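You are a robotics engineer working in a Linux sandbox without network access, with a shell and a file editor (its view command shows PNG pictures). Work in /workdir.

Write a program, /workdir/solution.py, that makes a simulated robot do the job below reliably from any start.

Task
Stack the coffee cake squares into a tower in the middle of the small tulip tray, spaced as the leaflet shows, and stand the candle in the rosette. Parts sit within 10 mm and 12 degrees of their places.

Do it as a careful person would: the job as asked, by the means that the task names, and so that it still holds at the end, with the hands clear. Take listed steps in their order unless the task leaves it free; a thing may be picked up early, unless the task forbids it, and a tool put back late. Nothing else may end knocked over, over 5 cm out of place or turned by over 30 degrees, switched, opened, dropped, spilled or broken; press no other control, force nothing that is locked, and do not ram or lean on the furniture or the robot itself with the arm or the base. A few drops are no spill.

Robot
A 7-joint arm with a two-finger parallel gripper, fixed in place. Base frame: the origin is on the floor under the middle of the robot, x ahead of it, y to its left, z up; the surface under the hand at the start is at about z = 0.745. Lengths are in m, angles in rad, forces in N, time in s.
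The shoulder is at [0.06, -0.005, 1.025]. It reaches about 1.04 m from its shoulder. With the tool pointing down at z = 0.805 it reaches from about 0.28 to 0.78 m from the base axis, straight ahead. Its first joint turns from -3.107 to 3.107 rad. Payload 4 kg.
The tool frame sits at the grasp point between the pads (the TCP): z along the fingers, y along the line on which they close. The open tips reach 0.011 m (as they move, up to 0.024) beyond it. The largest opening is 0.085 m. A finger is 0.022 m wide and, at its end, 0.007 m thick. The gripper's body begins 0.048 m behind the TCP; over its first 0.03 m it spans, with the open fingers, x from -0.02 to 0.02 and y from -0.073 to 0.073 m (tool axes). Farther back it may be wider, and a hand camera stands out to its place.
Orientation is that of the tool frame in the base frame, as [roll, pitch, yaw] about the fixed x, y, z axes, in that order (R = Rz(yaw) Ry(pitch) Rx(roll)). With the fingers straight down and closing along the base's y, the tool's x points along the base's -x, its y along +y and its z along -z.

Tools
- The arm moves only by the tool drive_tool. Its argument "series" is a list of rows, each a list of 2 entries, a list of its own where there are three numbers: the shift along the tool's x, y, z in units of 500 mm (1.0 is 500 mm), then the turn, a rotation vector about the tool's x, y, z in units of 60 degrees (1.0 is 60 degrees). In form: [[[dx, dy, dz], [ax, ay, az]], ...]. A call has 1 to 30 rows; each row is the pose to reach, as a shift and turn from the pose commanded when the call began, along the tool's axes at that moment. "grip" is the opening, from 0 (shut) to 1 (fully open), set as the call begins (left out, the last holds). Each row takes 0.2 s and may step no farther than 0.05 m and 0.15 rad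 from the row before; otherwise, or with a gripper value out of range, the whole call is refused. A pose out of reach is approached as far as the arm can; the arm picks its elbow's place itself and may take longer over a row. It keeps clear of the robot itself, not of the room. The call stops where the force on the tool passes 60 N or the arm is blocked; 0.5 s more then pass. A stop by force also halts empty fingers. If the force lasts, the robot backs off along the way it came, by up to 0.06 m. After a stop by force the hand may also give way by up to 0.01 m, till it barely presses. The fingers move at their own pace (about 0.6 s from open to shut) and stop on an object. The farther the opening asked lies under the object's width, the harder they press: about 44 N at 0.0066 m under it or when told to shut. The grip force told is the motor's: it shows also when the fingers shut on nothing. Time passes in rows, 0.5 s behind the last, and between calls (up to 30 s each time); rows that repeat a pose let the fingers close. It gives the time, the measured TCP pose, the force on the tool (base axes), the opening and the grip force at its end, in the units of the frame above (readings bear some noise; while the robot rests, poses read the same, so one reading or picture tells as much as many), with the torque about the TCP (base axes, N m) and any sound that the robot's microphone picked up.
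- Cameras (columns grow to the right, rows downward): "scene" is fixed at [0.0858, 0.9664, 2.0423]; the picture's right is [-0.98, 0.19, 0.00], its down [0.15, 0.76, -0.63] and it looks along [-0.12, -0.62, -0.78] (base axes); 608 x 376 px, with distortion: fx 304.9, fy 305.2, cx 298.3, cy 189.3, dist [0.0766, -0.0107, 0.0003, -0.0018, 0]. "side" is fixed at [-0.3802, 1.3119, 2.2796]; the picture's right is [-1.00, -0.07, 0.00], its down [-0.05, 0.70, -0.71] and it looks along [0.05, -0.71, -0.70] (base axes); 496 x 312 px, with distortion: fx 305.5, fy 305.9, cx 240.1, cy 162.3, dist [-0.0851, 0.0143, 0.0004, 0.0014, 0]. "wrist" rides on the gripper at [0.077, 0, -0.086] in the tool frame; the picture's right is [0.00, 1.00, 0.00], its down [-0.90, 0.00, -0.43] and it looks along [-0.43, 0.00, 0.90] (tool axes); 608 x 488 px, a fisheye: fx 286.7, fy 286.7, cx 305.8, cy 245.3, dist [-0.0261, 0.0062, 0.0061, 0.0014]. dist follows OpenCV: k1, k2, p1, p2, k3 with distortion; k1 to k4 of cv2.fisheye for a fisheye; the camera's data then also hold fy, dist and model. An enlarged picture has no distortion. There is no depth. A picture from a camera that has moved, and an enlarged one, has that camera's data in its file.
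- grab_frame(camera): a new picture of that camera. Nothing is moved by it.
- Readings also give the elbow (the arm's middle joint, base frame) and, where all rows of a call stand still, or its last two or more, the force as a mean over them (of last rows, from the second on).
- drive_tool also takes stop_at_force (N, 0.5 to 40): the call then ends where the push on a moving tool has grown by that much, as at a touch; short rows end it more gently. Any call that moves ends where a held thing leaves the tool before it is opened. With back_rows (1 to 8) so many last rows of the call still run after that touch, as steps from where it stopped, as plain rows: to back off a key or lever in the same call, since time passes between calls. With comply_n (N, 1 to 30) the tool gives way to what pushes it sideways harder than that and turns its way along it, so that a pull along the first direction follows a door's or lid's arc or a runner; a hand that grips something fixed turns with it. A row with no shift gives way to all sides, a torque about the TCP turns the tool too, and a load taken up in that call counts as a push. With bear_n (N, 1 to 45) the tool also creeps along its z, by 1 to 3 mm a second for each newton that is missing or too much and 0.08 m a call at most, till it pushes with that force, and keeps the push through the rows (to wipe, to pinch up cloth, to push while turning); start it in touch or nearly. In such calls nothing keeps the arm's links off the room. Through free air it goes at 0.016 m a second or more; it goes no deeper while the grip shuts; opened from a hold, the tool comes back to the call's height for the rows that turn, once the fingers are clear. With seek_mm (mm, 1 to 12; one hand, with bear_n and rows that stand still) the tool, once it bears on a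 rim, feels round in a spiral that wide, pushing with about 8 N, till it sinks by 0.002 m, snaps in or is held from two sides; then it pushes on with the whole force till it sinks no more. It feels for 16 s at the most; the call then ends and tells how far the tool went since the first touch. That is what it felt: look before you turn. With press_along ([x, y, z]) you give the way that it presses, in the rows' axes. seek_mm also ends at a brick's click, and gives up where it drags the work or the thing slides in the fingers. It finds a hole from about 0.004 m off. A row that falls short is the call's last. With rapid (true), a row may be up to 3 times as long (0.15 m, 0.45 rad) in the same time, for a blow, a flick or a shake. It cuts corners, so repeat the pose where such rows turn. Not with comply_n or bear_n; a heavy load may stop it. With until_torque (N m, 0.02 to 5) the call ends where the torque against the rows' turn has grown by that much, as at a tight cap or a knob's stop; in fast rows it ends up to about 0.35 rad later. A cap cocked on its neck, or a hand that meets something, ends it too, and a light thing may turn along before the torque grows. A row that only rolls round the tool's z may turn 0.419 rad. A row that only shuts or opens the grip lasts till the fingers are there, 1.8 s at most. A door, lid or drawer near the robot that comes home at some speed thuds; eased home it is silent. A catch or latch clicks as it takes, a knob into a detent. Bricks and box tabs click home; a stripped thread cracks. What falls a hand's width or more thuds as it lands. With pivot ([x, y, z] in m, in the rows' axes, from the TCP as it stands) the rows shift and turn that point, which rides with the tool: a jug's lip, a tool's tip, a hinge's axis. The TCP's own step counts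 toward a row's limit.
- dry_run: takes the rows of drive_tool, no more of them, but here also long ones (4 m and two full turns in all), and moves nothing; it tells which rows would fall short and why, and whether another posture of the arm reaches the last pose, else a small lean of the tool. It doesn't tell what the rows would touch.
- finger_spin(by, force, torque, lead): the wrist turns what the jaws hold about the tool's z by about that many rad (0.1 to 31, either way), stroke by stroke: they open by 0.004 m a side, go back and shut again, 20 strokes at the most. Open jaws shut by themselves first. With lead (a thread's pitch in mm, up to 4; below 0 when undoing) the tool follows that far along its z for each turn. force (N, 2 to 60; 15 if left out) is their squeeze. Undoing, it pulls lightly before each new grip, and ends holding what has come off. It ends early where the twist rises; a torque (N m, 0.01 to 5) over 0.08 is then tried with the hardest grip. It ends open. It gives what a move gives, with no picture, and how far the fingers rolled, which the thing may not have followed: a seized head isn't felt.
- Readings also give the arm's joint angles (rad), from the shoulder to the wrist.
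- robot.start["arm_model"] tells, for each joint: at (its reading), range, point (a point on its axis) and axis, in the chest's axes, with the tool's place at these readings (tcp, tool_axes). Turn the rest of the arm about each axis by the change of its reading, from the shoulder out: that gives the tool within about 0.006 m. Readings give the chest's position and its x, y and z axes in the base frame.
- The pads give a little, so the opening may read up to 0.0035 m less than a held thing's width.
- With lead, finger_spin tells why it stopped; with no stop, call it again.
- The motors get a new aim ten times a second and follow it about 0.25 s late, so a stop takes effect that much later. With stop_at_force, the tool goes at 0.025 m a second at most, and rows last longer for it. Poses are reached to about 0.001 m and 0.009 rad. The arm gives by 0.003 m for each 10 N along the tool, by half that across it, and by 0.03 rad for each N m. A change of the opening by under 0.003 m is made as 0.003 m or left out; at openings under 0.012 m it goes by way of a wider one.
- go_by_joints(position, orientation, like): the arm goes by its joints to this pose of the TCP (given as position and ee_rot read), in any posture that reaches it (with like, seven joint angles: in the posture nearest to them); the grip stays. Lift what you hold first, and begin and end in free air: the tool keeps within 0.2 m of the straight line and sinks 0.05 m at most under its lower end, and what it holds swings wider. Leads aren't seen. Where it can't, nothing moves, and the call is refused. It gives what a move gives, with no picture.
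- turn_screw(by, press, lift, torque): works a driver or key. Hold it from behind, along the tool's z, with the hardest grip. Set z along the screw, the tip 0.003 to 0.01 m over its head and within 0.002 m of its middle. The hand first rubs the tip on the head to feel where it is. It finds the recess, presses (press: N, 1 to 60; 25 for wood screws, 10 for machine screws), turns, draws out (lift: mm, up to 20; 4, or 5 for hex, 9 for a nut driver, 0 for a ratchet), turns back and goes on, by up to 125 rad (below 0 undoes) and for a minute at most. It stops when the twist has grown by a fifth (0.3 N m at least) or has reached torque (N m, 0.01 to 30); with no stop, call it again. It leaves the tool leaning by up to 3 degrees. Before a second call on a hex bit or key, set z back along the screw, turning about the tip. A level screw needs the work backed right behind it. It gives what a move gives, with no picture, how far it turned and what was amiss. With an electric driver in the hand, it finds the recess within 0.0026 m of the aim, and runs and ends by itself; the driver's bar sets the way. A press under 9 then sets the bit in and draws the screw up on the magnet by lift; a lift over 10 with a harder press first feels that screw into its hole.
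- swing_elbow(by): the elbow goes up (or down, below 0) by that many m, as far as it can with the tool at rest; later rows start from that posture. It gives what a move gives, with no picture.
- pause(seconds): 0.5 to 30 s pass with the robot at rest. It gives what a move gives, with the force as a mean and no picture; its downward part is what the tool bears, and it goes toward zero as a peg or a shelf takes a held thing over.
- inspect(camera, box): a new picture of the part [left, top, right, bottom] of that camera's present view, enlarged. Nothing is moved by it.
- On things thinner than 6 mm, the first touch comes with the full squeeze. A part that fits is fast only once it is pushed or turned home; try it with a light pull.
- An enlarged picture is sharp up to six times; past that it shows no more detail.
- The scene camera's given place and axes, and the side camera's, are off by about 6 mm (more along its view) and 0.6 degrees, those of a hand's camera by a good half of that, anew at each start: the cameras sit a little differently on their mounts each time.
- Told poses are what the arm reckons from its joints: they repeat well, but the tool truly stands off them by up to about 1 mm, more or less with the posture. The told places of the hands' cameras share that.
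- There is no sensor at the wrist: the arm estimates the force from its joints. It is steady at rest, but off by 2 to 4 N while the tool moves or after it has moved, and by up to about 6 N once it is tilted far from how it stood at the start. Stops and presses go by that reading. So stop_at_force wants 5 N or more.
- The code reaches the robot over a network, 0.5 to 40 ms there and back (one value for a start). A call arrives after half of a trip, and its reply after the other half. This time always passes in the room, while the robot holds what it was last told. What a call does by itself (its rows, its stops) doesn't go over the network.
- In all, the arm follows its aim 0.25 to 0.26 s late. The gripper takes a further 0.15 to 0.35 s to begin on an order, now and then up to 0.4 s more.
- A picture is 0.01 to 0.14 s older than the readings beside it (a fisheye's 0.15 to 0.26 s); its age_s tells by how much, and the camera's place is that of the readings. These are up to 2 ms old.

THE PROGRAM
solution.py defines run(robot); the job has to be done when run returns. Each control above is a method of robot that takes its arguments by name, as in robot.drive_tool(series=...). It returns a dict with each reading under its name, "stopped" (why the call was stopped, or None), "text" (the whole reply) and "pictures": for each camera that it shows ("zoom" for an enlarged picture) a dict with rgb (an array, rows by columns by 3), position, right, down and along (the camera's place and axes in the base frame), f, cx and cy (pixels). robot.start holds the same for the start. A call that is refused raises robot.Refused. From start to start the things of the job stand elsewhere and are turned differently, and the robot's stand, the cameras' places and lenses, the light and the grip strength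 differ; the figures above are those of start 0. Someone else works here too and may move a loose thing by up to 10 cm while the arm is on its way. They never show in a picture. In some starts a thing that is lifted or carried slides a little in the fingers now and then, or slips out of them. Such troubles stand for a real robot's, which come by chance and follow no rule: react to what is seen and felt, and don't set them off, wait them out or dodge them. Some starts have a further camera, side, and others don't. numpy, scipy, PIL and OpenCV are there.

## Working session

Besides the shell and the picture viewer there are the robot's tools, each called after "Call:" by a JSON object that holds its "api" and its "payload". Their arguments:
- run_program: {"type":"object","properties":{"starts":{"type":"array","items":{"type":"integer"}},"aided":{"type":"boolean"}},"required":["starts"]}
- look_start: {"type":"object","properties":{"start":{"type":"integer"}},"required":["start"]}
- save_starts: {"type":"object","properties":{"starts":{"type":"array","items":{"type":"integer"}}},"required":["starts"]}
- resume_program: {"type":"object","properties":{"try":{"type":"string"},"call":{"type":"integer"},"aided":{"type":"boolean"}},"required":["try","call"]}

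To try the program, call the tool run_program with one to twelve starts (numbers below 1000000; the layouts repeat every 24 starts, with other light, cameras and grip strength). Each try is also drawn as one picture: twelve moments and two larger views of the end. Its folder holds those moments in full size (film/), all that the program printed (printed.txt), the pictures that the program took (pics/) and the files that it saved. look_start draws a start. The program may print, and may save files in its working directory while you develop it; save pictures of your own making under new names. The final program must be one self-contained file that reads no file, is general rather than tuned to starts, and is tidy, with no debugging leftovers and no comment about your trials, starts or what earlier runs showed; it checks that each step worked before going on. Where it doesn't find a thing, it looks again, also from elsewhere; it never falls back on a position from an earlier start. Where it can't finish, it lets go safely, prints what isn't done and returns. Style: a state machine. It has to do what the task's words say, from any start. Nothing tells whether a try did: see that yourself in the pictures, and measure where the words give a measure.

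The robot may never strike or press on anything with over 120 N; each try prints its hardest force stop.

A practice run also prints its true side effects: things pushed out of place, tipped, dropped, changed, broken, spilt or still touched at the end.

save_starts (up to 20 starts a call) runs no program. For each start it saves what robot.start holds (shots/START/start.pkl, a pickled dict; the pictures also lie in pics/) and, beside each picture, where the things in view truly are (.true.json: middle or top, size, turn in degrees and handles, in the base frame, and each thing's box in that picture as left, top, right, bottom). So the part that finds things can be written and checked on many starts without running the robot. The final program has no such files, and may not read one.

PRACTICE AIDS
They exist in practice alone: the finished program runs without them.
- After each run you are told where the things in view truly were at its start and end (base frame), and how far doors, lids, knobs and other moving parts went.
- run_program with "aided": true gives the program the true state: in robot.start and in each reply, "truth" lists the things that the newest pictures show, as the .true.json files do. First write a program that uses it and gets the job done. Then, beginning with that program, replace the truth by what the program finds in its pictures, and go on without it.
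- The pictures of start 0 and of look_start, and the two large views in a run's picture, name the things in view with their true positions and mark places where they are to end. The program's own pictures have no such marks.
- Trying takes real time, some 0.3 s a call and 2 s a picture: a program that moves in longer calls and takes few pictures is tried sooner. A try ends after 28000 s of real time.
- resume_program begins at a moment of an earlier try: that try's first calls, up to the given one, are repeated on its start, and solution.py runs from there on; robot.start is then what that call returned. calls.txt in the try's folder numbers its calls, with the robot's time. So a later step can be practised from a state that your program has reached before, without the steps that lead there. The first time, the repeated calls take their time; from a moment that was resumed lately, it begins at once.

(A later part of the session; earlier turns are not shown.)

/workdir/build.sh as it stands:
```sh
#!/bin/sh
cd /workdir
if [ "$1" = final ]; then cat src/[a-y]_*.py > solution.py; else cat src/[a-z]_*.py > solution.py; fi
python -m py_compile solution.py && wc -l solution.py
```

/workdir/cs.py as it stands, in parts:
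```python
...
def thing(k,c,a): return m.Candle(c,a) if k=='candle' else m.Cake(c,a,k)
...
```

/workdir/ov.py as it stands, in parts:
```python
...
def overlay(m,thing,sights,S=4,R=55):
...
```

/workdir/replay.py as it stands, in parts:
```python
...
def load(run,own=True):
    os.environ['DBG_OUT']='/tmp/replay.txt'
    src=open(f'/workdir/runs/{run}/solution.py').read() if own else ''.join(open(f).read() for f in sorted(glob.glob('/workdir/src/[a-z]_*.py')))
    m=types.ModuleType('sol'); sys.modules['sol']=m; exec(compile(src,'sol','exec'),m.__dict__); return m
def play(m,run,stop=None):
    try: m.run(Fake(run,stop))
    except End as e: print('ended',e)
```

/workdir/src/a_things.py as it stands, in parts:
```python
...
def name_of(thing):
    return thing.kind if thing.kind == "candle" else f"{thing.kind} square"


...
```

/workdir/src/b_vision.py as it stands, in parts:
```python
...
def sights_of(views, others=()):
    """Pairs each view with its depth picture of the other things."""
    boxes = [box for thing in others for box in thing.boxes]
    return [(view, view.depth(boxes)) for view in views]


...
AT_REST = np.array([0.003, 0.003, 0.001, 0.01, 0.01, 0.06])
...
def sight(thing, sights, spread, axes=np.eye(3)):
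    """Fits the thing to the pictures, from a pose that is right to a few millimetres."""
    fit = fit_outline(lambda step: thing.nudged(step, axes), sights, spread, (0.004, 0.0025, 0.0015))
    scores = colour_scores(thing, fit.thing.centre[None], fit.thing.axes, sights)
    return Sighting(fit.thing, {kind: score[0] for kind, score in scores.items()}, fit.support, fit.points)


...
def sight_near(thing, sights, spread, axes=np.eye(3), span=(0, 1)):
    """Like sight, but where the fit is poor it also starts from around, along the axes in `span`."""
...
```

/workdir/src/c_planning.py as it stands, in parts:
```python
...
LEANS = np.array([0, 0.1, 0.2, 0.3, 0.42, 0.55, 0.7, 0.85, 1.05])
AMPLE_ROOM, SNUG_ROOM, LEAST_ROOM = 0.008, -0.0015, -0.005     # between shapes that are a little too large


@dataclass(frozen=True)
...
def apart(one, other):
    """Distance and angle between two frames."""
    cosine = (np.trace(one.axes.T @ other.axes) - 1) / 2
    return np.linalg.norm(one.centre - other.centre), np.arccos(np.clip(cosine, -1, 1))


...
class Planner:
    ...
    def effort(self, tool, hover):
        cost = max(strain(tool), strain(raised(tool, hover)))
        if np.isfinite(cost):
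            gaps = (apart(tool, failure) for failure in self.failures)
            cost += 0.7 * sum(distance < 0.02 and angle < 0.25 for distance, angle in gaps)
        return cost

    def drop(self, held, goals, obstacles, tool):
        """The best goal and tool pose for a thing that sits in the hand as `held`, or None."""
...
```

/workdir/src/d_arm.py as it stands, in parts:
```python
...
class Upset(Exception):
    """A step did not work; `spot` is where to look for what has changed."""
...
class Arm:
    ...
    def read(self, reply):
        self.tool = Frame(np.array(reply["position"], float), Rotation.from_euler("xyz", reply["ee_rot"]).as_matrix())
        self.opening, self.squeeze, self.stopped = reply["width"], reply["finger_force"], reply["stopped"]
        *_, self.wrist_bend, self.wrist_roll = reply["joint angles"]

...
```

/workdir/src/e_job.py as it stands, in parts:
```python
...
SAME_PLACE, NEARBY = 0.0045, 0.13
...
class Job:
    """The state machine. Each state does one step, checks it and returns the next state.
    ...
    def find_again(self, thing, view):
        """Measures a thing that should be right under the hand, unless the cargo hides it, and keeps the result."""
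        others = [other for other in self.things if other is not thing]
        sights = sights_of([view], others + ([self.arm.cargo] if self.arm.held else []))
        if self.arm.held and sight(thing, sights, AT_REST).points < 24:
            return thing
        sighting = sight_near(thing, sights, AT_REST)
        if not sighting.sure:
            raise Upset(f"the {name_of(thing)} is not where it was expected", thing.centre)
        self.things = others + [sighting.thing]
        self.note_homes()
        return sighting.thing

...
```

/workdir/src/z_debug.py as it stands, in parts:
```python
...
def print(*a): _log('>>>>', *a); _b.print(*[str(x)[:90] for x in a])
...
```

```bash
cd /workdir && grep -n "MOVE\|>>>>\|FAULT\|last evidence" runs/046_start3004/out.txt | head -90; echo ......; grep -n "MOVE\|>>>>\|FAULT\|last evidence" runs/046_start3005/out.txt | head -70
```

```text
23:MOVE 0 0 ('choco [575 247 771] y-0 t0 err [-0.5  0.6 -1.7] y-0 (true tilt 0)', 'grasp', [-0.0, 0.0, 0.0], 0.062, 'drop', [0.03, 0.0, 0.0], np.float64(0.02))
41:MOVE 1 1 ('choco [ 655 -284  771] y2 t0 err [ 0.5 -0.  -2. ] y-0 (true tilt 0)', 'grasp', [0.03, -0.0, 0.0], 0.062, 'drop', [0.03, -0.0, -0.0], np.float64(0.02))
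59:MOVE 2 2 ('choco [ 575 -366  771] y6 t0 err [-0.2 -0.4 -1.6] y-0 (true tilt 0)', 'grasp', [0.1, -0.0, -0.0], 0.062, 'drop', [0.03, -0.0, -0.0], np.float64(0.03))
77:MOVE 3 3 ('choco [ 655 -367  771] y2 t0 err [ 0.4 -0.6 -1.8] y0 (true tilt 0)', 'grasp', [0.04, 0.0, 0.1], 0.062, 'drop', [0.03, 0.0, 0.1], np.float64(0.09))
85:FAULT drop at [0.6444, -0.1309, 0.8595]
88:     last evidence c0.70 s0.43 n14
89:>>>> carry: the chocolate square slipped out of the fingers
100:MOVE 3 3 ('choco [ 736 -285  771] y4 t0 err [ 0.8 -0.9 -1.9] y-1 (true tilt 0)', 'grasp', [0.08, 0.0, 0.2], 0.062, 'drop', [0.03, 0.0, 0.2], np.float64(0.32))
118:MOVE 4 None ('choco [ 755 -128  769] y-32 t90 err [-0.4  0.1 -0.4] y42 (true tilt 90)', 'grasp', [-2.86, 0.0, -0.1], 0.062, 'drop', [-0.0, 0.0, -0.1], np.float64(0.19))
141:MOVE 4 4 ('choco [573 247 778] y0 t90 err [ 1.6  0.5 -0.9] y0 (true tilt 90)', 'grasp', [3.15, 0.0, -0.7], 0.062, 'drop', [-1.54, -0.0, 0.87], np.float64(2.15))
145:     last evidence c0.16 s0.94 n32
146:>>>> approach: the chocolate square is not where it was expected
156:MOVE 4 4 ('choco [573 247 779] y0 t90 err [ 1.9  0.5 -0.4] y0 (true tilt 90)', 'grasp', [3.14, 0.0, -0.7], 0.062, 'drop', [-1.54, -0.0, 0.87], np.float64(2.84))
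161:MOVE 4 4 ('choco [560 246 777] y9 t90 err [-11.2  -0.1  -1.7] y9 (true tilt 90)', 'grasp', [3.3, -0.01, -0.7], 0.062, 'drop', [-1.54, -0.0, 0.87], np.float64(2.92))
164:MOVE 4 4 ('choco [571 246 779] y1 t90 err [ 0.4 -0.5  0.1] y1 (true tilt 90)', 'grasp', [3.15, -0.01, -0.7], 0.062, 'drop', [-1.54, -0.0, 0.87], np.float64(2.86))
168:     last evidence c0.18 s0.87 n30
169:>>>> approach: the chocolate square is not where it was expected
179:MOVE 4 4 ('choco [573 247 778] y0 t90 err [ 1.7  0.6 -1.2] y0 (true tilt 90)', 'grasp', [3.14, 0.0, -0.7], 0.062, 'drop', [-1.54, 0.0, 0.87], np.float64(3.54))
183:     last evidence c0.00 s0.88 n32
184:>>>> approach: the chocolate square is not where it was expected
194:MOVE 4 4 ('choco [573 247 778] y-0 t90 err [ 1.7  0.5 -0.7] y-0 (true tilt 90)', 'grasp', [3.14, -0.0, -0.7], 0.062, 'drop', [-1.54, 0.0, 0.87], np.float64(4.24))
198:     last evidence c0.18 s0.93 n30
199:>>>> approach: the chocolate square is not where it was expected
209:MOVE 4 4 ('choco [573 247 778] y-0 t90 err [ 1.6  0.5 -1.2] y-0 (true tilt 90)', 'grasp', [3.14, 0.0, -0.7], 0.062, 'drop', [-1.54, 0.0, 0.87], np.float64(4.94))
213:     last evidence c0.00 s0.90 n31
214:>>>> approach: the chocolate square is not where it was expected
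224:MOVE 4 4 ('choco [573 247 778] y-0 t90 err [ 1.7  0.6 -0.9] y-0 (true tilt 90)', 'grasp', [3.14, -0.0, -0.7], 0.062, 'drop', [-1.54, 0.0, 0.87], np.float64(5.64))
228:     last evidence c0.13 s0.93 n30
229:>>>> approach: the chocolate square is not where it was expected
239:MOVE 4 4 ('choco [573 246 778] y0 t90 err [ 1.9  0.4 -1. ] y0 (true tilt 90)', 'grasp', [3.15, -0.0, -0.7], 0.062, 'drop', [-1.54, -0.0, 0.87], np.float64(6.35))
243:     last evidence c0.05 s0.93 n30
244:>>>> approach: the chocolate square is not where it was expected
254:MOVE 4 4 ('choco [573 247 778] y-0 t90 err [ 1.8  0.5 -1. ] y-0 (true tilt 90)', 'grasp', [3.14, -0.0, -0.7], 0.062, 'drop', [-1.54, 0.0, 0.87], np.float64(7.04))
258:     last evidence c0.12 s0.90 n31
259:>>>> approach: the chocolate square is not where it was expected
269:MOVE 4 4 ('choco [573 247 778] y-0 t90 err [ 1.7  0.6 -0.8] y-0 (true tilt 90)', 'grasp', [3.13, -0.0, -0.7], 0.062, 'drop', [-1.54, -0.0, 0.87], np.float64(7.74))
273:     last evidence c0.22 s0.94 n31
274:>>>> approach: the chocolate square is not where it was expected
284:MOVE 4 4 ('choco [573 246 778] y-0 t90 err [ 1.6  0.4 -0.6] y-0 (true tilt 90)', 'grasp', [3.14, -0.0, -0.7], 0.062, 'drop', [-1.54, -0.0, 0.87], np.float64(8.44))
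288:     last evidence c0.06 s0.93 n30
289:>>>> approach: the chocolate square is not where it was expected
299:MOVE 4 4 ('choco [573 247 778] y-0 t90 err [ 1.7  0.5 -1.1] y-0 (true tilt 90)', 'grasp', [3.14, 0.0, -0.7], 0.062, 'drop', [-1.54, -0.0, 0.87], np.float64(9.14))
303:     last evidence c0.09 s0.93 n32
304:>>>> approach: the chocolate square is not where it was expected
314:MOVE 4 4 ('choco [573 246 778] y-0 t90 err [ 1.7  0.5 -1.1] y-0 (true tilt 90)', 'grasp', [3.14, -0.0, -0.7], 0.062, 'drop', [-1.54, -0.0, 0.87], np.float64(9.84))
318:     last evidence c0.18 s0.91 n32
319:>>>> approach: the chocolate square is not where it was expected
329:MOVE 4 4 ('choco [573 247 779] y0 t90 err [ 1.6  0.5 -0.5] y0 (true tilt 90)', 'grasp', [3.14, -0.0, -0.7], 0.062, 'drop', [-1.54, -0.0, 0.87], np.float64(10.54))
333:     last evidence c0.11 s0.90 n31
334:>>>> approach: the chocolate square is not where it was expected
344:MOVE 4 4 ('choco [573 246 778] y-0 t90 err [ 1.7  0.5 -0.8] y-0 (true tilt 90)', 'grasp', [3.14, 0.0, -0.7], 0.062, 'drop', [-1.54, 0.0, 0.87], np.float64(11.24))
348:     last evidence c0.18 s0.93 n30
349:>>>> approach: the chocolate square is not where it was expected
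359:MOVE 4 4 ('choco [572 246 778] y0 t90 err [ 1.5  0.4 -1.2] y0 (true tilt 90)', 'grasp', [3.14, -0.0, -0.7], 0.062, 'drop', [-1.54, 0.0, 0.87], np.float64(11.95))
363:     last evidence c0.09 s0.90 n30
364:>>>> approach: the chocolate square is not where it was expected
374:MOVE 4 4 ('choco [573 246 778] y-0 t90 err [ 1.8  0.5 -1.1] y-0 (true tilt 90)', 'grasp', [3.14, -0.0, -0.7], 0.062, 'drop', [-1.54, -0.0, 0.87], np.float64(12.64))
378:     last evidence c0.23 s0.90 n30
379:>>>> approach: the chocolate square is not where it was expected
389:MOVE 4 4 ('choco [573 246 778] y-0 t90 err [ 1.8  0.4 -1.3] y-0 (true tilt 90)', 'grasp', [3.14, 0.0, -0.7], 0.062, 'drop', [-1.54, 0.0, 0.87], np.float64(13.34))
393:     last evidence c0.03 s0.78 n32
394:>>>> approach: the chocolate square is not where it was expected
404:MOVE 4 4 ('choco [573 246 779] y-0 t90 err [ 1.9  0.3 -0.3] y-0 (true tilt 90)', 'grasp', [3.14, -0.0, -0.7], 0.062, 'drop', [-1.54, 0.0, 0.87], np.float64(14.04))
408:     last evidence c0.04 s0.87 n30
409:>>>> approach: the chocolate square is not where it was expected
419:MOVE 4 4 ('choco [573 247 778] y-0 t90 err [ 1.8  0.6 -0.8] y-0 (true tilt 90)', 'grasp', [3.14, -0.0, -0.7], 0.062, 'drop', [-1.54, 0.0, 0.87], np.float64(14.74))
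423:     last evidence c0.18 s0.93 n30
424:>>>> approach: the chocolate square is not where it was expected
434:MOVE 4 4 ('choco [573 246 778] y-0 t90 err [ 1.6  0.3 -1. ] y-0 (true tilt 90)', 'grasp', [3.14, 0.0, -0.7], 0.062, 'drop', [-1.54, -0.0, 0.87], np.float64(15.44))
438:     last evidence c0.06 s0.94 n31
439:>>>> approach: the chocolate square is not where it was expected
449:MOVE 4 4 ('choco [573 247 778] y-0 t90 err [ 1.7  0.6 -1.3] y-0 (true tilt 90)', 'grasp', [3.14, -0.0, -0.7], 0.062, 'drop', [-1.54, 0.0, 0.87], np.float64(16.14))
453:     last evidence c0.15 s0.91 n32
454:>>>> approach: the chocolate square is not where it was expected
464:MOVE 4 4 ('choco [573 246 778] y-0 t90 err [ 1.6  0.4 -1.1] y-0 (true tilt 90)', 'grasp', [3.14, 0.0, -0.7], 0.062, 'drop', [-1.54, -0.0, 0.87], np.float64(16.84))
468:     last evidence c0.08 s0.81 n31
469:>>>> approach: the chocolate square is not where it was expected
479:MOVE 4 4 ('choco [573 246 778] y-0 t90 err [ 1.7  0.5 -0.9] y-0 (true tilt 90)', 'grasp', [3.14, -0.0, -0.7], 0.062, 'drop', [-1.54, -0.0, 0.87], np.float64(17.54))
483:     last evidence c0.18 s0.94 n31
484:>>>> approach: the chocolate square is not where it was expected
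494:MOVE 4 4 ('choco [573 246 778] y-0 t90 err [ 1.6  0.5 -0.7] y-0 (true tilt 90)', 'grasp', [3.14, 0.0, -0.7], 0.062, 'drop', [-1.54, 0.0, 0.87], np.float64(18.24))
498:     last evidence c0.00 s0.90 n31
499:>>>> approach: the chocolate square is not where it was expected
509:MOVE 4 4 ('choco [572 247 779] y-0 t90 err [ 1.5  0.8 -0.2] y-0 (true tilt 90)', 'grasp', [3.14, 0.0, -0.7], 0.062, 'drop', [-1.54, 0.0, 0.87], np.float64(18.93))
513:     last evidence c0.18 s0.87 n30
514:>>>> approach: the chocolate square is not where it was expected
524:MOVE 4 4 ('choco [573 246 778] y-0 t90 err [ 1.7  0.4 -1.3] y-0 (true tilt 90)', 'grasp', [3.13, 0.0, -0.7], 0.062, 'drop', [-1.54, 0.0, 0.87], np.float64(19.64))
528:     last evidence c0.17 s0.93 n30
529:>>>> approach: the chocolate square is not where it was expected
539:MOVE 4 4 ('choco [573 247 778] y-0 t90 err [ 1.7  0.5 -0.9] y-0 (true tilt 90)', 'grasp', [3.14, -0.0, -0.7], 0.062, 'drop', [-1.54, -0.0, 0.87], np.float64(20.34))
......
23:MOVE 0 0 ('choco [ 653 -295  772] y-1 t0 err [ 0.1  0.8 -1.3] y1 (true tilt 0)', 'grasp', [-0.02, -0.0, 0.0], 0.062, 'drop', [-0.05, 0.0, -0.0], np.float64(0.02))
31:FAULT drop at [0.5796, -0.06, 0.8558]
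34:     last evidence c0.66 s0.39 n12
35:>>>> carry: the chocolate square slipped out of the fingers
40:MOVE 0 0 ('choco [618 -61 766] y-0 t0 err [ 0.1  0.8 -1.3] y1 (true tilt 0)', 'grasp', [-0.0, 0.0, -0.0], 0.062, 'drop', [-0.05, -0.0, -0.0], np.float64(0.01))
60:MOVE 1 1 ('choco [ 568 -372  772] y2 t0 err [-0.3 -0.3 -1.3] y0 (true tilt 0)', 'grasp', [0.04, -0.0, -0.0], 0.062, 'drop', [-0.05, 0.0, -0.0], np.float64(0.02))
68:FAULT drop at [0.521, 0.0067, 0.8577]
71:     last evidence c0.19 s0.71 n16
72:>>>> carry: the chocolate square slipped out of the fingers
81:MOVE 1 1 ('choco [562   5 765] y-2 t0 err [ 0.3  0.3 -1.6] y1 (true tilt 0)', 'grasp', [1.53, 0.0, 0.0], 0.062, 'drop', [-0.05, -0.0, -0.0], np.float64(0.05))
99:MOVE 2 2 ('choco [ 648 -378  772] y-1 t0 err [-0.1  0.3 -1.4] y0 (true tilt 0)', 'grasp', [-0.01, 0.0, 0.1], 0.062, 'drop', [-0.05, -0.0, 0.1], np.float64(0.09))
118:MOVE 3 3 ('choco [579 231 772] y-1 t0 err [ 0.2  0.9 -0.6] y1 (true tilt 0)', 'grasp', [1.55, 0.0, 0.0], 0.062, 'drop', [-0.05, 0.0, 0.0], np.float64(0.18))
136:MOVE 4 4 ('choco [ 734 -300  772] y1 t0 err [ 0.6  0.8 -1.3] y0 (true tilt 0)', 'grasp', [0.02, 0.0, 0.2], 0.062, 'drop', [-0.05, 0.0, 0.2], np.float64(0.41))
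156:MOVE 5 5 ('white [655 165 773] y-1 t0 err [0.3 1.1 0.3] y0 (true tilt 0)', 'grasp', [-0.01, 0.0, 0.0], 0.062, 'drop', [-0.05, 0.0, 0.0], np.float64(0.38))
164:FAULT drop at [0.5851, 0.0059, 0.8569]
167:     last evidence c0.27 s0.51 n43
168:>>>> carry: the white square slipped out of the fingers
180:MOVE 5 5 ('white [574   3 773] y-31 t90 err [ 1.9 -0.3  0.2] y-8 (true tilt 90)', 'grasp', [2.74, -0.0, -0.7], 0.062, 'drop', [-1.62, -0.0, 0.87], np.float64(2.58))
184:     last evidence c0.12 s1.00 n33
185:>>>> approach: the white square is not where it was expected
197:MOVE 5 5 ('white [574   3 773] y-29 t90 err [ 1.8 -0.3 -0.1] y-6 (true tilt 90)', 'grasp', [2.75, -0.0, -0.7], 0.062, 'drop', [-1.62, -0.0, 0.87], np.float64(3.2))
201:     last evidence c0.13 s1.00 n33
202:>>>> approach: the white square is not where it was expected
214:MOVE 5 5 ('white [574   3 773] y-32 t90 err [ 1.9 -0.3  0.1] y-9 (true tilt 90)', 'grasp', [2.75, -0.0, -0.7], 0.062, 'drop', [-1.62, -0.0, 0.87], np.float64(3.91))
218:     last evidence c0.14 s0.97 n33
219:>>>> approach: the white square is not where it was expected
231:MOVE 5 5 ('white [574   3 773] y-36 t90 err [ 1.7 -0.2  0.4] y-13 (true tilt 90)', 'grasp', [2.75, -0.0, -0.7], 0.062, 'drop', [-1.62, -0.0, 0.87], np.float64(4.62))
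235:     last evidence c0.18 s1.00 n33
236:>>>> approach: the white square is not where it was expected
248:MOVE 5 5 ('white [574   3 773] y-34 t90 err [ 2.  -0.3 -0. ] y-11 (true tilt 90)', 'grasp', [2.74, -0.0, -0.7], 0.062, 'drop', [-1.62, -0.0, 0.87], np.float64(5.3))
252:     last evidence c0.19 s1.00 n33
253:>>>> approach: the white square is not where it was expected
265:MOVE 5 5 ('white [574   3 773] y-30 t90 err [ 2.1 -0.3 -0.2] y-7 (true tilt 90)', 'grasp', [2.75, -0.0, -0.7], 0.062, 'drop', [-1.62, -0.0, 0.87], np.float64(6.0))
269:     last evidence c0.10 s0.94 n33
270:>>>> approach: the white square is not where it was expected
282:MOVE 5 5 ('white [574   3 773] y-33 t90 err [ 1.8 -0.3  0.2] y-10 (true tilt 90)', 'grasp', [2.74, -0.0, -0.7], 0.062, 'drop', [-1.62, -0.0, 0.87], np.float64(6.71))
286:     last evidence c0.24 s1.00 n33
287:>>>> approach: the white square is not where it was expected
299:MOVE 5 5 ('white [574   3 773] y-30 t90 err [ 1.8 -0.2 -0.1] y-7 (true tilt 90)', 'grasp', [2.75, -0.0, -0.7], 0.062, 'drop', [-1.62, -0.0, 0.87], np.float64(7.4))
303:     last evidence c0.19 s1.00 n33
304:>>>> approach: the white square is not where it was expected
316:MOVE 5 5 ('white [574   3 773] y-32 t90 err [ 1.9 -0.2 -0.1] y-9 (true tilt 90)', 'grasp', [2.75, -0.0, -0.7], 0.062, 'drop', [-1.62, -0.0, 0.87], np.float64(8.1))
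320:     last evidence c0.04 s0.94 n33
321:>>>> approach: the white square is not where it was expected
333:MOVE 5 5 ('white [574   3 773] y-34 t90 err [ 1.9 -0.3 -0. ] y-11 (true tilt 90)', 'grasp', [2.75, -0.0, -0.7], 0.062, 'drop', [-1.62, -0.0, 0.87], np.float64(8.79))
337:     last evidence c0.15 s1.00 n33
338:>>>> approach: the white square is not where it was expected
350:MOVE 5 5 ('white [574   3 772] y-27 t90 err [ 1.8 -0.2 -0.7] y-4 (true tilt 90)', 'grasp', [2.75, -0.0, -0.7], 0.062, 'drop', [-1.62, -0.0, 0.87], np.float64(9.5))
354:     last evidence c0.09 s0.97 n33
355:>>>> approach: the white square is not where it was expected
367:MOVE 5 5 ('white [574   3 773] y-29 t90 err [ 1.8 -0.3 -0. ] y-6 (true tilt 90)', 'grasp', [2.75, -0.0, -0.7], 0.062, 'drop', [-1.62, -0.0, 0.87], np.float64(10.2))
371:     last evidence c0.10 s1.00 n33
372:>>>> approach: the white square is not where it was expected
384:MOVE 5 5 ('white [574   3 773] y-28 t90 err [ 2.  -0.1  0.2] y-5 (true tilt 90)', 'grasp', [2.75, -0.0, -0.7], 0.062, 'drop', [-1.62, -0.0, 0.87], np.float64(10.89))
388:     last evidence c0.15 s0.94 n33
389:>>>> approach: the white square is not where it was expected
401:MOVE 5 5 ('white [574   3 773] y-30 t90 err [ 1.9 -0.1 -0.2] y-7 (true tilt 90)', 'grasp', [2.75, -0.0, -0.7], 0.062, 'drop', [-1.62, -0.0, 0.87], np.float64(11.6))
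405:     last evidence c0.08 s1.00 n33
406:>>>> approach: the white square is not where it was expected
418:MOVE 5 5 ('white [574   3 773] y-33 t90 err [ 1.9 -0.3  0.2] y-10 (true tilt 90)', 'grasp', [2.74, -0.0, -0.7], 0.062, 'drop', [-1.62, -0.0, 0.87], np.float64(12.29))
422:     last evidence c0.10 s1.00 n33
423:>>>> approach: the white square is not where it was expected
435:MOVE 5 5 ('white [574   3 773] y-30 t90 err [ 1.9 -0.1  0.4] y-7 (true tilt 90)', 'grasp', [2.75, -0.0, -0.7], 0.062, 'drop', [-1.62, -0.0, 0.87], np.float64(13.02))
439:     last evidence c0.24 s1.00 n33
440:>>>> approach: the white square is not where it was expected
452:MOVE 5 5 ('white [574   3 773] y-32 t90 err [ 1.9 -0.3 -0.1] y-9 (true tilt 90)', 'grasp', [2.74, -0.0, -0.7], 0.062, 'drop', [-1.62, -0.0, 0.87], np.float64(13.69))
456:     last evidence c0.14 s1.00 n33
457:>>>> approach: the white square is not where it was expected
469:MOVE 5 5 ('white [574   3 773] y-32 t90 err [ 1.9 -0.3 -0.1] y-9 (true tilt 90)', 'grasp', [2.75, -0.0, -0.7], 0.062, 'drop', [-1.62, -0.0, 0.87], np.float64(14.39))
473:     last evidence c0.13 s1.00 n33
```

```bash
cd /workdir && diff <(cat src_bak6/[a-y]_*.py) <(cat src/[a-y]_*.py); cat r3004.py; cat rep.py
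```

```text
688c688
<     """Whether it lies on the table, a board, the tray or other cakes, as a picture of a cake would not."""
---
>     """Whether it has room and lies on the table, a board, the tray or other cakes, as a pictured cake would not."""
690c690,691
<     return foot > -0.007 and (foot < 0.015 or overlap(cake.shifted(-0.005 * UP), others) > 0)
---
>     borne = foot < 0.015 or overlap(cake.shifted(-0.005 * UP), others) > 0
>     return foot > -0.007 and borne and overlap(cake, others) < 0.008
825c826,827
<     return 0.03 * twist + 0.3 * lean ** 2 + 0.3 * abs(roll) + 5 * max(0, stretch - 0.68) + max(0, 0.5 - bend)
---
>     near_limits = 5 * max(0, stretch - 0.68) + max(0, 0.5 - bend) + 3 * max(0, abs(lean) - 1)
>     return 0.03 * twist + 0.3 * lean ** 2 + 0.3 * abs(roll) + near_limits
1179c1181,1183
<         """Measures how the cargo sits in the hand, or raises an upset if it is gone."""
---
>         """Measures how the cargo sits in the hand; if it is gone, lifts the hand clear and raises an upset.
> 
>         Where the fingers feel nothing, only a clear sight counts: one that lies under the hand looks much alike."""
1188c1192,1193
<         seen = sighting.sure and apart(sighting.thing, cargo)[0] < 0.03
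---
>         least_support, most_shift = (0, 0.03) if self.feels_cargo() else (0.82, 0.012)
>         seen = sighting.sure and sighting.support > least_support and apart(sighting.thing, cargo)[0] < most_shift
1193c1198,1199
<             raise Upset(f"the {name_of(cargo)} slipped out of the fingers", self.tool.centre)
---
>             self.follow([within_reach(raised(self.tool, 0.04))])
>             raise Upset(f"the {name_of(cargo)} slipped out of the fingers", cargo.centre)
1200c1206
< SAME_PLACE = 0.0045
---
> SAME_PLACE, NEARBY = 0.0045, 0.13
1385a1392,1404
>     def check_neighbours(self, view):
>         """Makes sure that nothing near the thing to be taken has moved, or has been put in the fingers' way."""
>         spot = self.move.thing.centre
>         for thing in self.things:
>             if thing is not self.move.thing and np.linalg.norm(thing.centre - spot) < NEARBY:
>                 others = [other for other in self.things if other is not thing]
>                 sighting = sight_near(thing, sights_of([view], others), AT_REST)
>                 if sighting.points >= 24 and (sighting.merit < 0.8 or apart(sighting.thing, thing)[0] > 0.008):
>                     raise Upset(f"the {name_of(thing)} nearby is not where it was expected", thing.centre)
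>         unknown = find_cakes([view], area_around(spot, 0.08), self.tray.centre[2], self.things, Counter(KINDS), False)
>         if unknown and Obstacles(unknown).room(self.move.grasp, hand_skin(self.move.opening)[0]) < 0:
>             raise Upset("a square stands in the fingers' way", spot)
> 
1463a1483
>             self.planner.failures.append(self.move.drop)
1531c1551
<         """Comes down on the thing in stages, and makes sure at each that it is still there."""
---
>         """Comes down on the thing in stages, and makes sure at each that it is still there and the way is clear."""
1536c1556,1557
<             thing = self.find_again(move.thing, self.arm.look())
---
>             view = self.arm.look()
>             thing = self.find_again(move.thing, view)
1542a1564
>                 self.check_neighbours(view)
from replay import *
m=load('045_start3004')
g=m.Planner.drop
def f(s,held,goals,obst,tool):
    r=g(s,held,goals,obst,tool)
    if m._R.n>=640 and r is None:
        man=m.handling(held); print('call',m._R.n,'no drop among',len(goals))
        for goal in goals[:4]:
            d=m.ORIGIN.carried(held,goal); fingers,bulk=m.hand_skin(man.release)
            print('   att',np.round(m.attitude(d),2).tolist(),'effort',s.effort(d,man.hover),'room %.4f %.4f'%(obst.room(d,fingers),obst.room(d,bulk)),'headroom %.4f'%(d.out(bulk)[:,2].min()-m.TABLE_HEIGHT))
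    return r
m.Planner.drop=f
play(m,'045_start3004',690)
import pickle,sys,numpy as np
def replies(run):
    f=open(f'/workdir/runs/{run}/replies.pkl','rb'); R=[]
    while True:
        try: R.append(pickle.load(f))
        except EOFError: return R
if __name__=='__main__':
    R=replies(sys.argv[1])
    for n in range(int(sys.argv[2]),int(sys.argv[3])+1):
        name,kw,r=R[n]
        print(n,name,{k:(len(v) if k=='series' else v) for k,v in kw.items()},r.get('time'),r.get('position'),r.get('ee_rot'),r.get('width'),r.get('finger_force'),r.get('wrist_force'),(r['stopped'] or '')[:50])
        if len(sys.argv)>4 and name=='drive_tool':
            for row in kw['series']: print('      ',np.round(np.array(row[0])*500,1),np.round(np.array(row[1])*1.047,2))
        if name=='grab_frame' and len(sys.argv)>4: print([(t['name'][:4],t['centre'],t['yaw'],t['tilt']) for t in r.get('truth',[]) if np.linalg.norm(np.array(t['centre'][:2])-R[n-1][2].get('position',[0,0])[:2])<0.1])
```

```bash
cd /workdir && sed -n 136,150p runs/046_start3004/out.txt; sed -n 176,188p runs/046_start3005/out.txt; cat ov.py | head -40; ls runs/046_start3005/pics | head -5; ls runs/046_start3005/pics | wc -l
```

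```text
      coffe [575 164 772] y-7 t0 err [-0.1 -0.4 -1.3] y-1 (true tilt 0)
      roset [649 268 771] y-25 t0 err [ 0.7 -0.  -2. ] y-2 (true tilt 0)
      white [656 163 771] y-1 t0 err [ 0.7 -0.6 -1.6] y-0 (true tilt 0)
      choco [573 247 778] y0 t90 err [ 1.6  0.5 -0.9] y0 (true tilt 90)
   missing {}
MOVE 4 4 ('choco [573 247 778] y0 t90 err [ 1.6  0.5 -0.9] y0 (true tilt 90)', 'grasp', [3.15, 0.0, -0.7], 0.062, 'drop', [-1.54, -0.0, 0.87], np.float64(2.15))
[207 304s] approach
     seen choco [571 246 779] y0 t90 err [ 0.4 -0.  -0.4] y0 (true tilt 90) c0.80 s0.93 n48
     seen choco [571 246 779] y0 t90 err [ 0.1  0.1 -0.1] y0 (true tilt 90) c0.57 s0.93 n36
     last evidence c0.16 s0.94 n32
>>>> approach: the chocolate square is not where it was expected
[214 316s] search [571.1 246.1 745. ]
      choco [573 247 779] y0 t90 err [ 1.9  0.5 -0.4] y0 (true tilt 90)
      coffe [575 164 772] y-6 t0 err [ 0.5 -0.4 -0.7] y-0 (true tilt 0)
      white [656 163 772] y-1 t0 err [ 0.7 -0.7 -1. ] y0 (true tilt 0)
      choco [ 514 -121  766] y-2 t0 err [-0.3 -0.9 -1. ] y1 (true tilt 0)
      choco [580 -60 766] y-3 t0 err [ 0.3 -0.  -0.9] y0 (true tilt 0)
      white [574   3 773] y-31 t90 err [ 1.9 -0.3  0.2] y-8 (true tilt 90)
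   missing {}
MOVE 5 5 ('white [574   3 773] y-31 t90 err [ 1.9 -0.3  0.2] y-8 (true tilt 90)', 'grasp', [2.74, -0.0, -0.7], 0.062, 'drop', [-1.62, -0.0, 0.87], np.float64(2.58))
[255 386s] approach
     seen white [572   3 774] y26 t90 err [-0.1  0.1  0.8] y-41 (true tilt 90) c0.89 s0.95 n42
     seen white [572   3 774] y41 t90 err [0.  0.4 1.1] y-26 (true tilt 90) c0.69 s0.85 n42
     last evidence c0.12 s1.00 n33
>>>> approach: the white square is not where it was expected
[262 398s] search [572.    3.4 745. ]
   tray tray [581 -60 745] y-3 t0 err [-0.2 -0.   0.5] y0 (true tilt 0)
      white [574   3 773] y-29 t90 err [ 1.8 -0.3 -0.1] y-6 (true tilt 90)
import cv2,numpy as np
def overlay(m,thing,sights,S=4,R=55):
    out=[]
    for v,dep in sights:
        P,W,sh,sg=thing.outline(v.camera.centre); seen=v.lookup(P,dep)[2]
        c=v.project(thing.centre[None])[0]; M=np.float32([[S,0,S*(R-c[0])],[0,S,S*(R-c[1])]])
        img=cv2.warpAffine(np.clip(255*(v.rgb/255)**0.7,0,255).astype(np.uint8)[:,:,::-1].copy(),M,(2*R*S,2*R*S),flags=cv2.INTER_CUBIC)
        for p,a,b in zip(v.project(P),sh,seen):
            if a: cv2.circle(img,tuple(int(round(x)) for x in M@np.r_[p,1]),2,(0,255,0) if b else (0,0,255),-1)
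        out.append(img)
    return np.hstack(out)
000_scene.json
000_scene.png
000_side.json
000_side.png
000_wrist.json
664
```

```bash
cd /workdir && cat > r3005.py <<'E'
from replay import *
from ov import overlay
ims=[]
for run,lo,hi in (('046_start3005',255,263),('046_start3004',207,215)):
    m=load(run)
    g=m.Job.find_again; row=[]
    def f(s,thing,view,g=g,m=m,row=row):
        if lo<=m._R.n<=hi:
            others=[o for o in s.things if o is not thing]
            si=m.sights_of([view],others); x=m.sight(thing,si,m.AT_REST)
            print(m._R.n,x.colours,x.support,x.points)
            row.append(overlay(m,x.thing,si,S=2,R=110))
        return g(s,thing,view)
    m.Job.find_again=f
    play(m,run,hi)
    ims.append(np.hstack(row[:3]))
cv2.imwrite('v/r3005.png',np.vstack(ims))
E
python r3005.py 2>&1 | tail -20
```

```text
carry: the chocolate square slipped out of the fingers
carry: the chocolate square slipped out of the fingers
carry: the white square slipped out of the fingers
258 {'chocolate': np.float64(0.6653499665569625), 'white': np.float64(0.89117731716019), 'coffee': np.float64(0.42316920347601655), 'rosette': np.float64(0.42316920347601655)} 0.9523809523809523 42
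260 {'chocolate': np.float64(0.4435848166624618), 'white': np.float64(0.6886085774300903), 'coffee': np.float64(0.3167738552753609), 'rosette': np.float64(0.3015944615602119)} 0.8482555775039774 42
262 {'chocolate': np.float64(0.060363810322511535), 'white': np.float64(0.11638758678329836), 'coffee': np.float64(0.12089897062308623), 'rosette': np.float64(0.0)} 1.0 33
approach: the white square is not where it was expected
ended (264, 'drive_tool')
carry: the chocolate square slipped out of the fingers
210 {'chocolate': np.float64(0.7985436612421303), 'white': np.float64(0.36930862666989295), 'coffee': np.float64(0.5028125749065142), 'rosette': np.float64(0.36930862666989295)} 0.9320666437096009 48
212 {'chocolate': np.float64(0.5653601665369024), 'white': np.float64(0.24094368494034954), 'coffee': np.float64(0.3020854761634061), 'rosette': np.float64(0.24094368494034954)} 0.9324931945633043 36
214 {'chocolate': np.float64(0.16309504358562982), 'white': np.float64(0.0), 'coffee': np.float64(0.016673483229707728), 'rosette': np.float64(0.0)} 0.9375 32
approach: the chocolate square is not where it was expected
ended (216, 'grab_frame')
```

View /workdir/v/r3005.png

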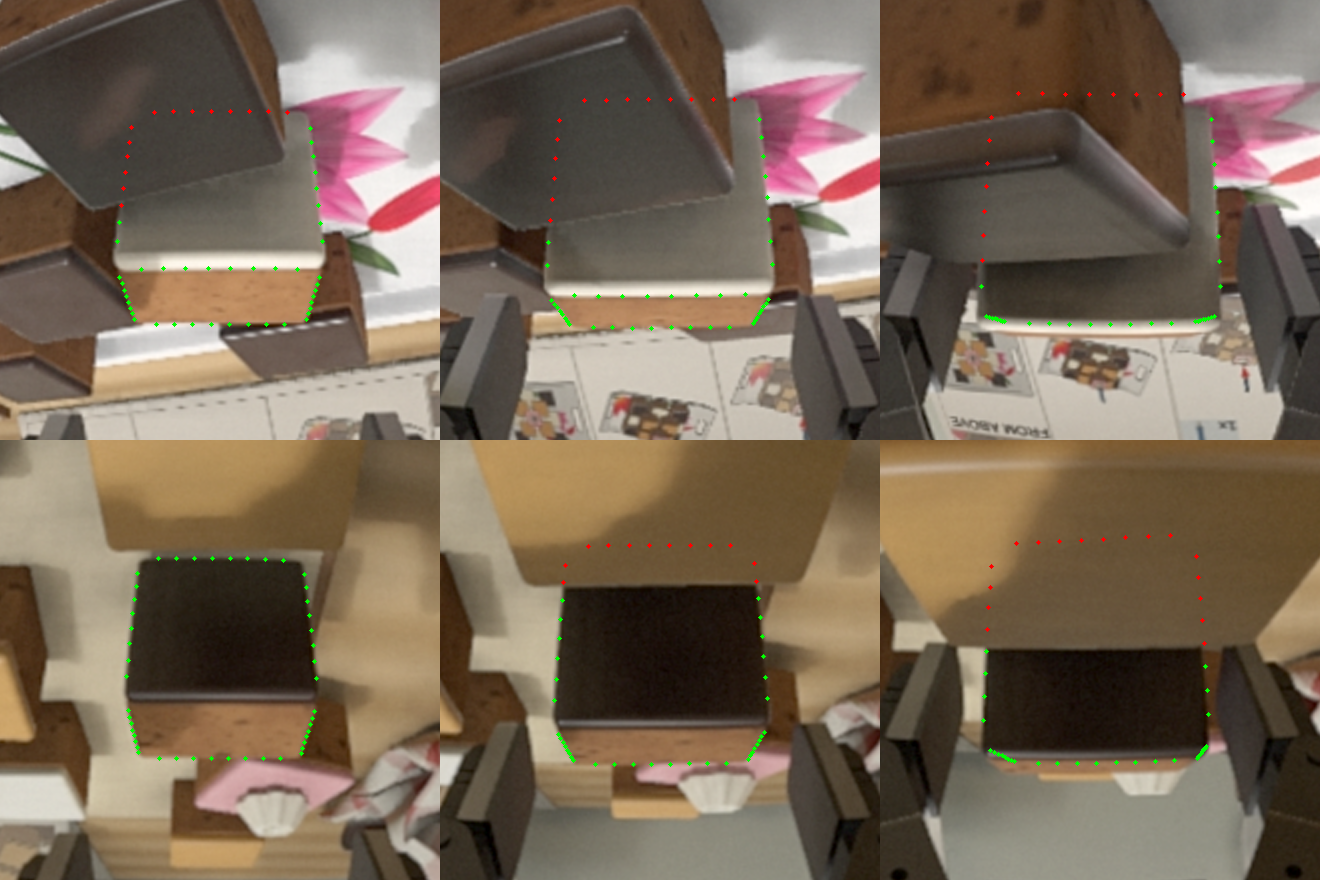

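```bash
cd /workdir && python - <<'E'
import re
p='src/e_job.py'; s=open(p).read()
old='''        sighting = sight_near(thing, sights, AT_REST)
        if not sighting.sure:
            raise Upset(f"the {name_of(thing)} is not where it was expected", thing.centre)
'''
new='''        sighting = sight_near(thing, sights, AT_REST)
        unmoved = sighting.support > 0.75 and sighting.points >= 24 and apart(sighting.thing, thing)[0] < SAME_PLACE
        if not (sighting.sure or unmoved):
            raise Upset(f"the {name_of(thing)} is not where it was expected", thing.centre)
'''
assert old in s; s=s.replace(old,new); open(p,'w').write(s)
p='src/c_planning.py'; s=open(p).read()
old='''            gaps = (apart(tool, failure) for failure in self.failures)
            cost += 0.7 * sum(distance < 0.02 and angle < 0.25 for distance, angle in gaps)
        return cost
'''
new='''            gaps = (apart(tool, failure) for failure in self.failures)
            failures = sum(distance < 0.02 and angle < 0.25 for distance, angle in gaps)
            cost += 0.7 * failures if failures < MOST_FAILURES else np.inf
        return cost
'''
assert old in s; s=s.replace(old,new)
old='''# between shapes that are a little too large
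'''
new='''# between shapes that are a little too large
MOST_FAILURES = 4       # at one tool pose
'''
assert old in s; s=s.replace(old,new); open(p,'w').write(s)
E
./build.sh
```

```text
1772 solution.py
```

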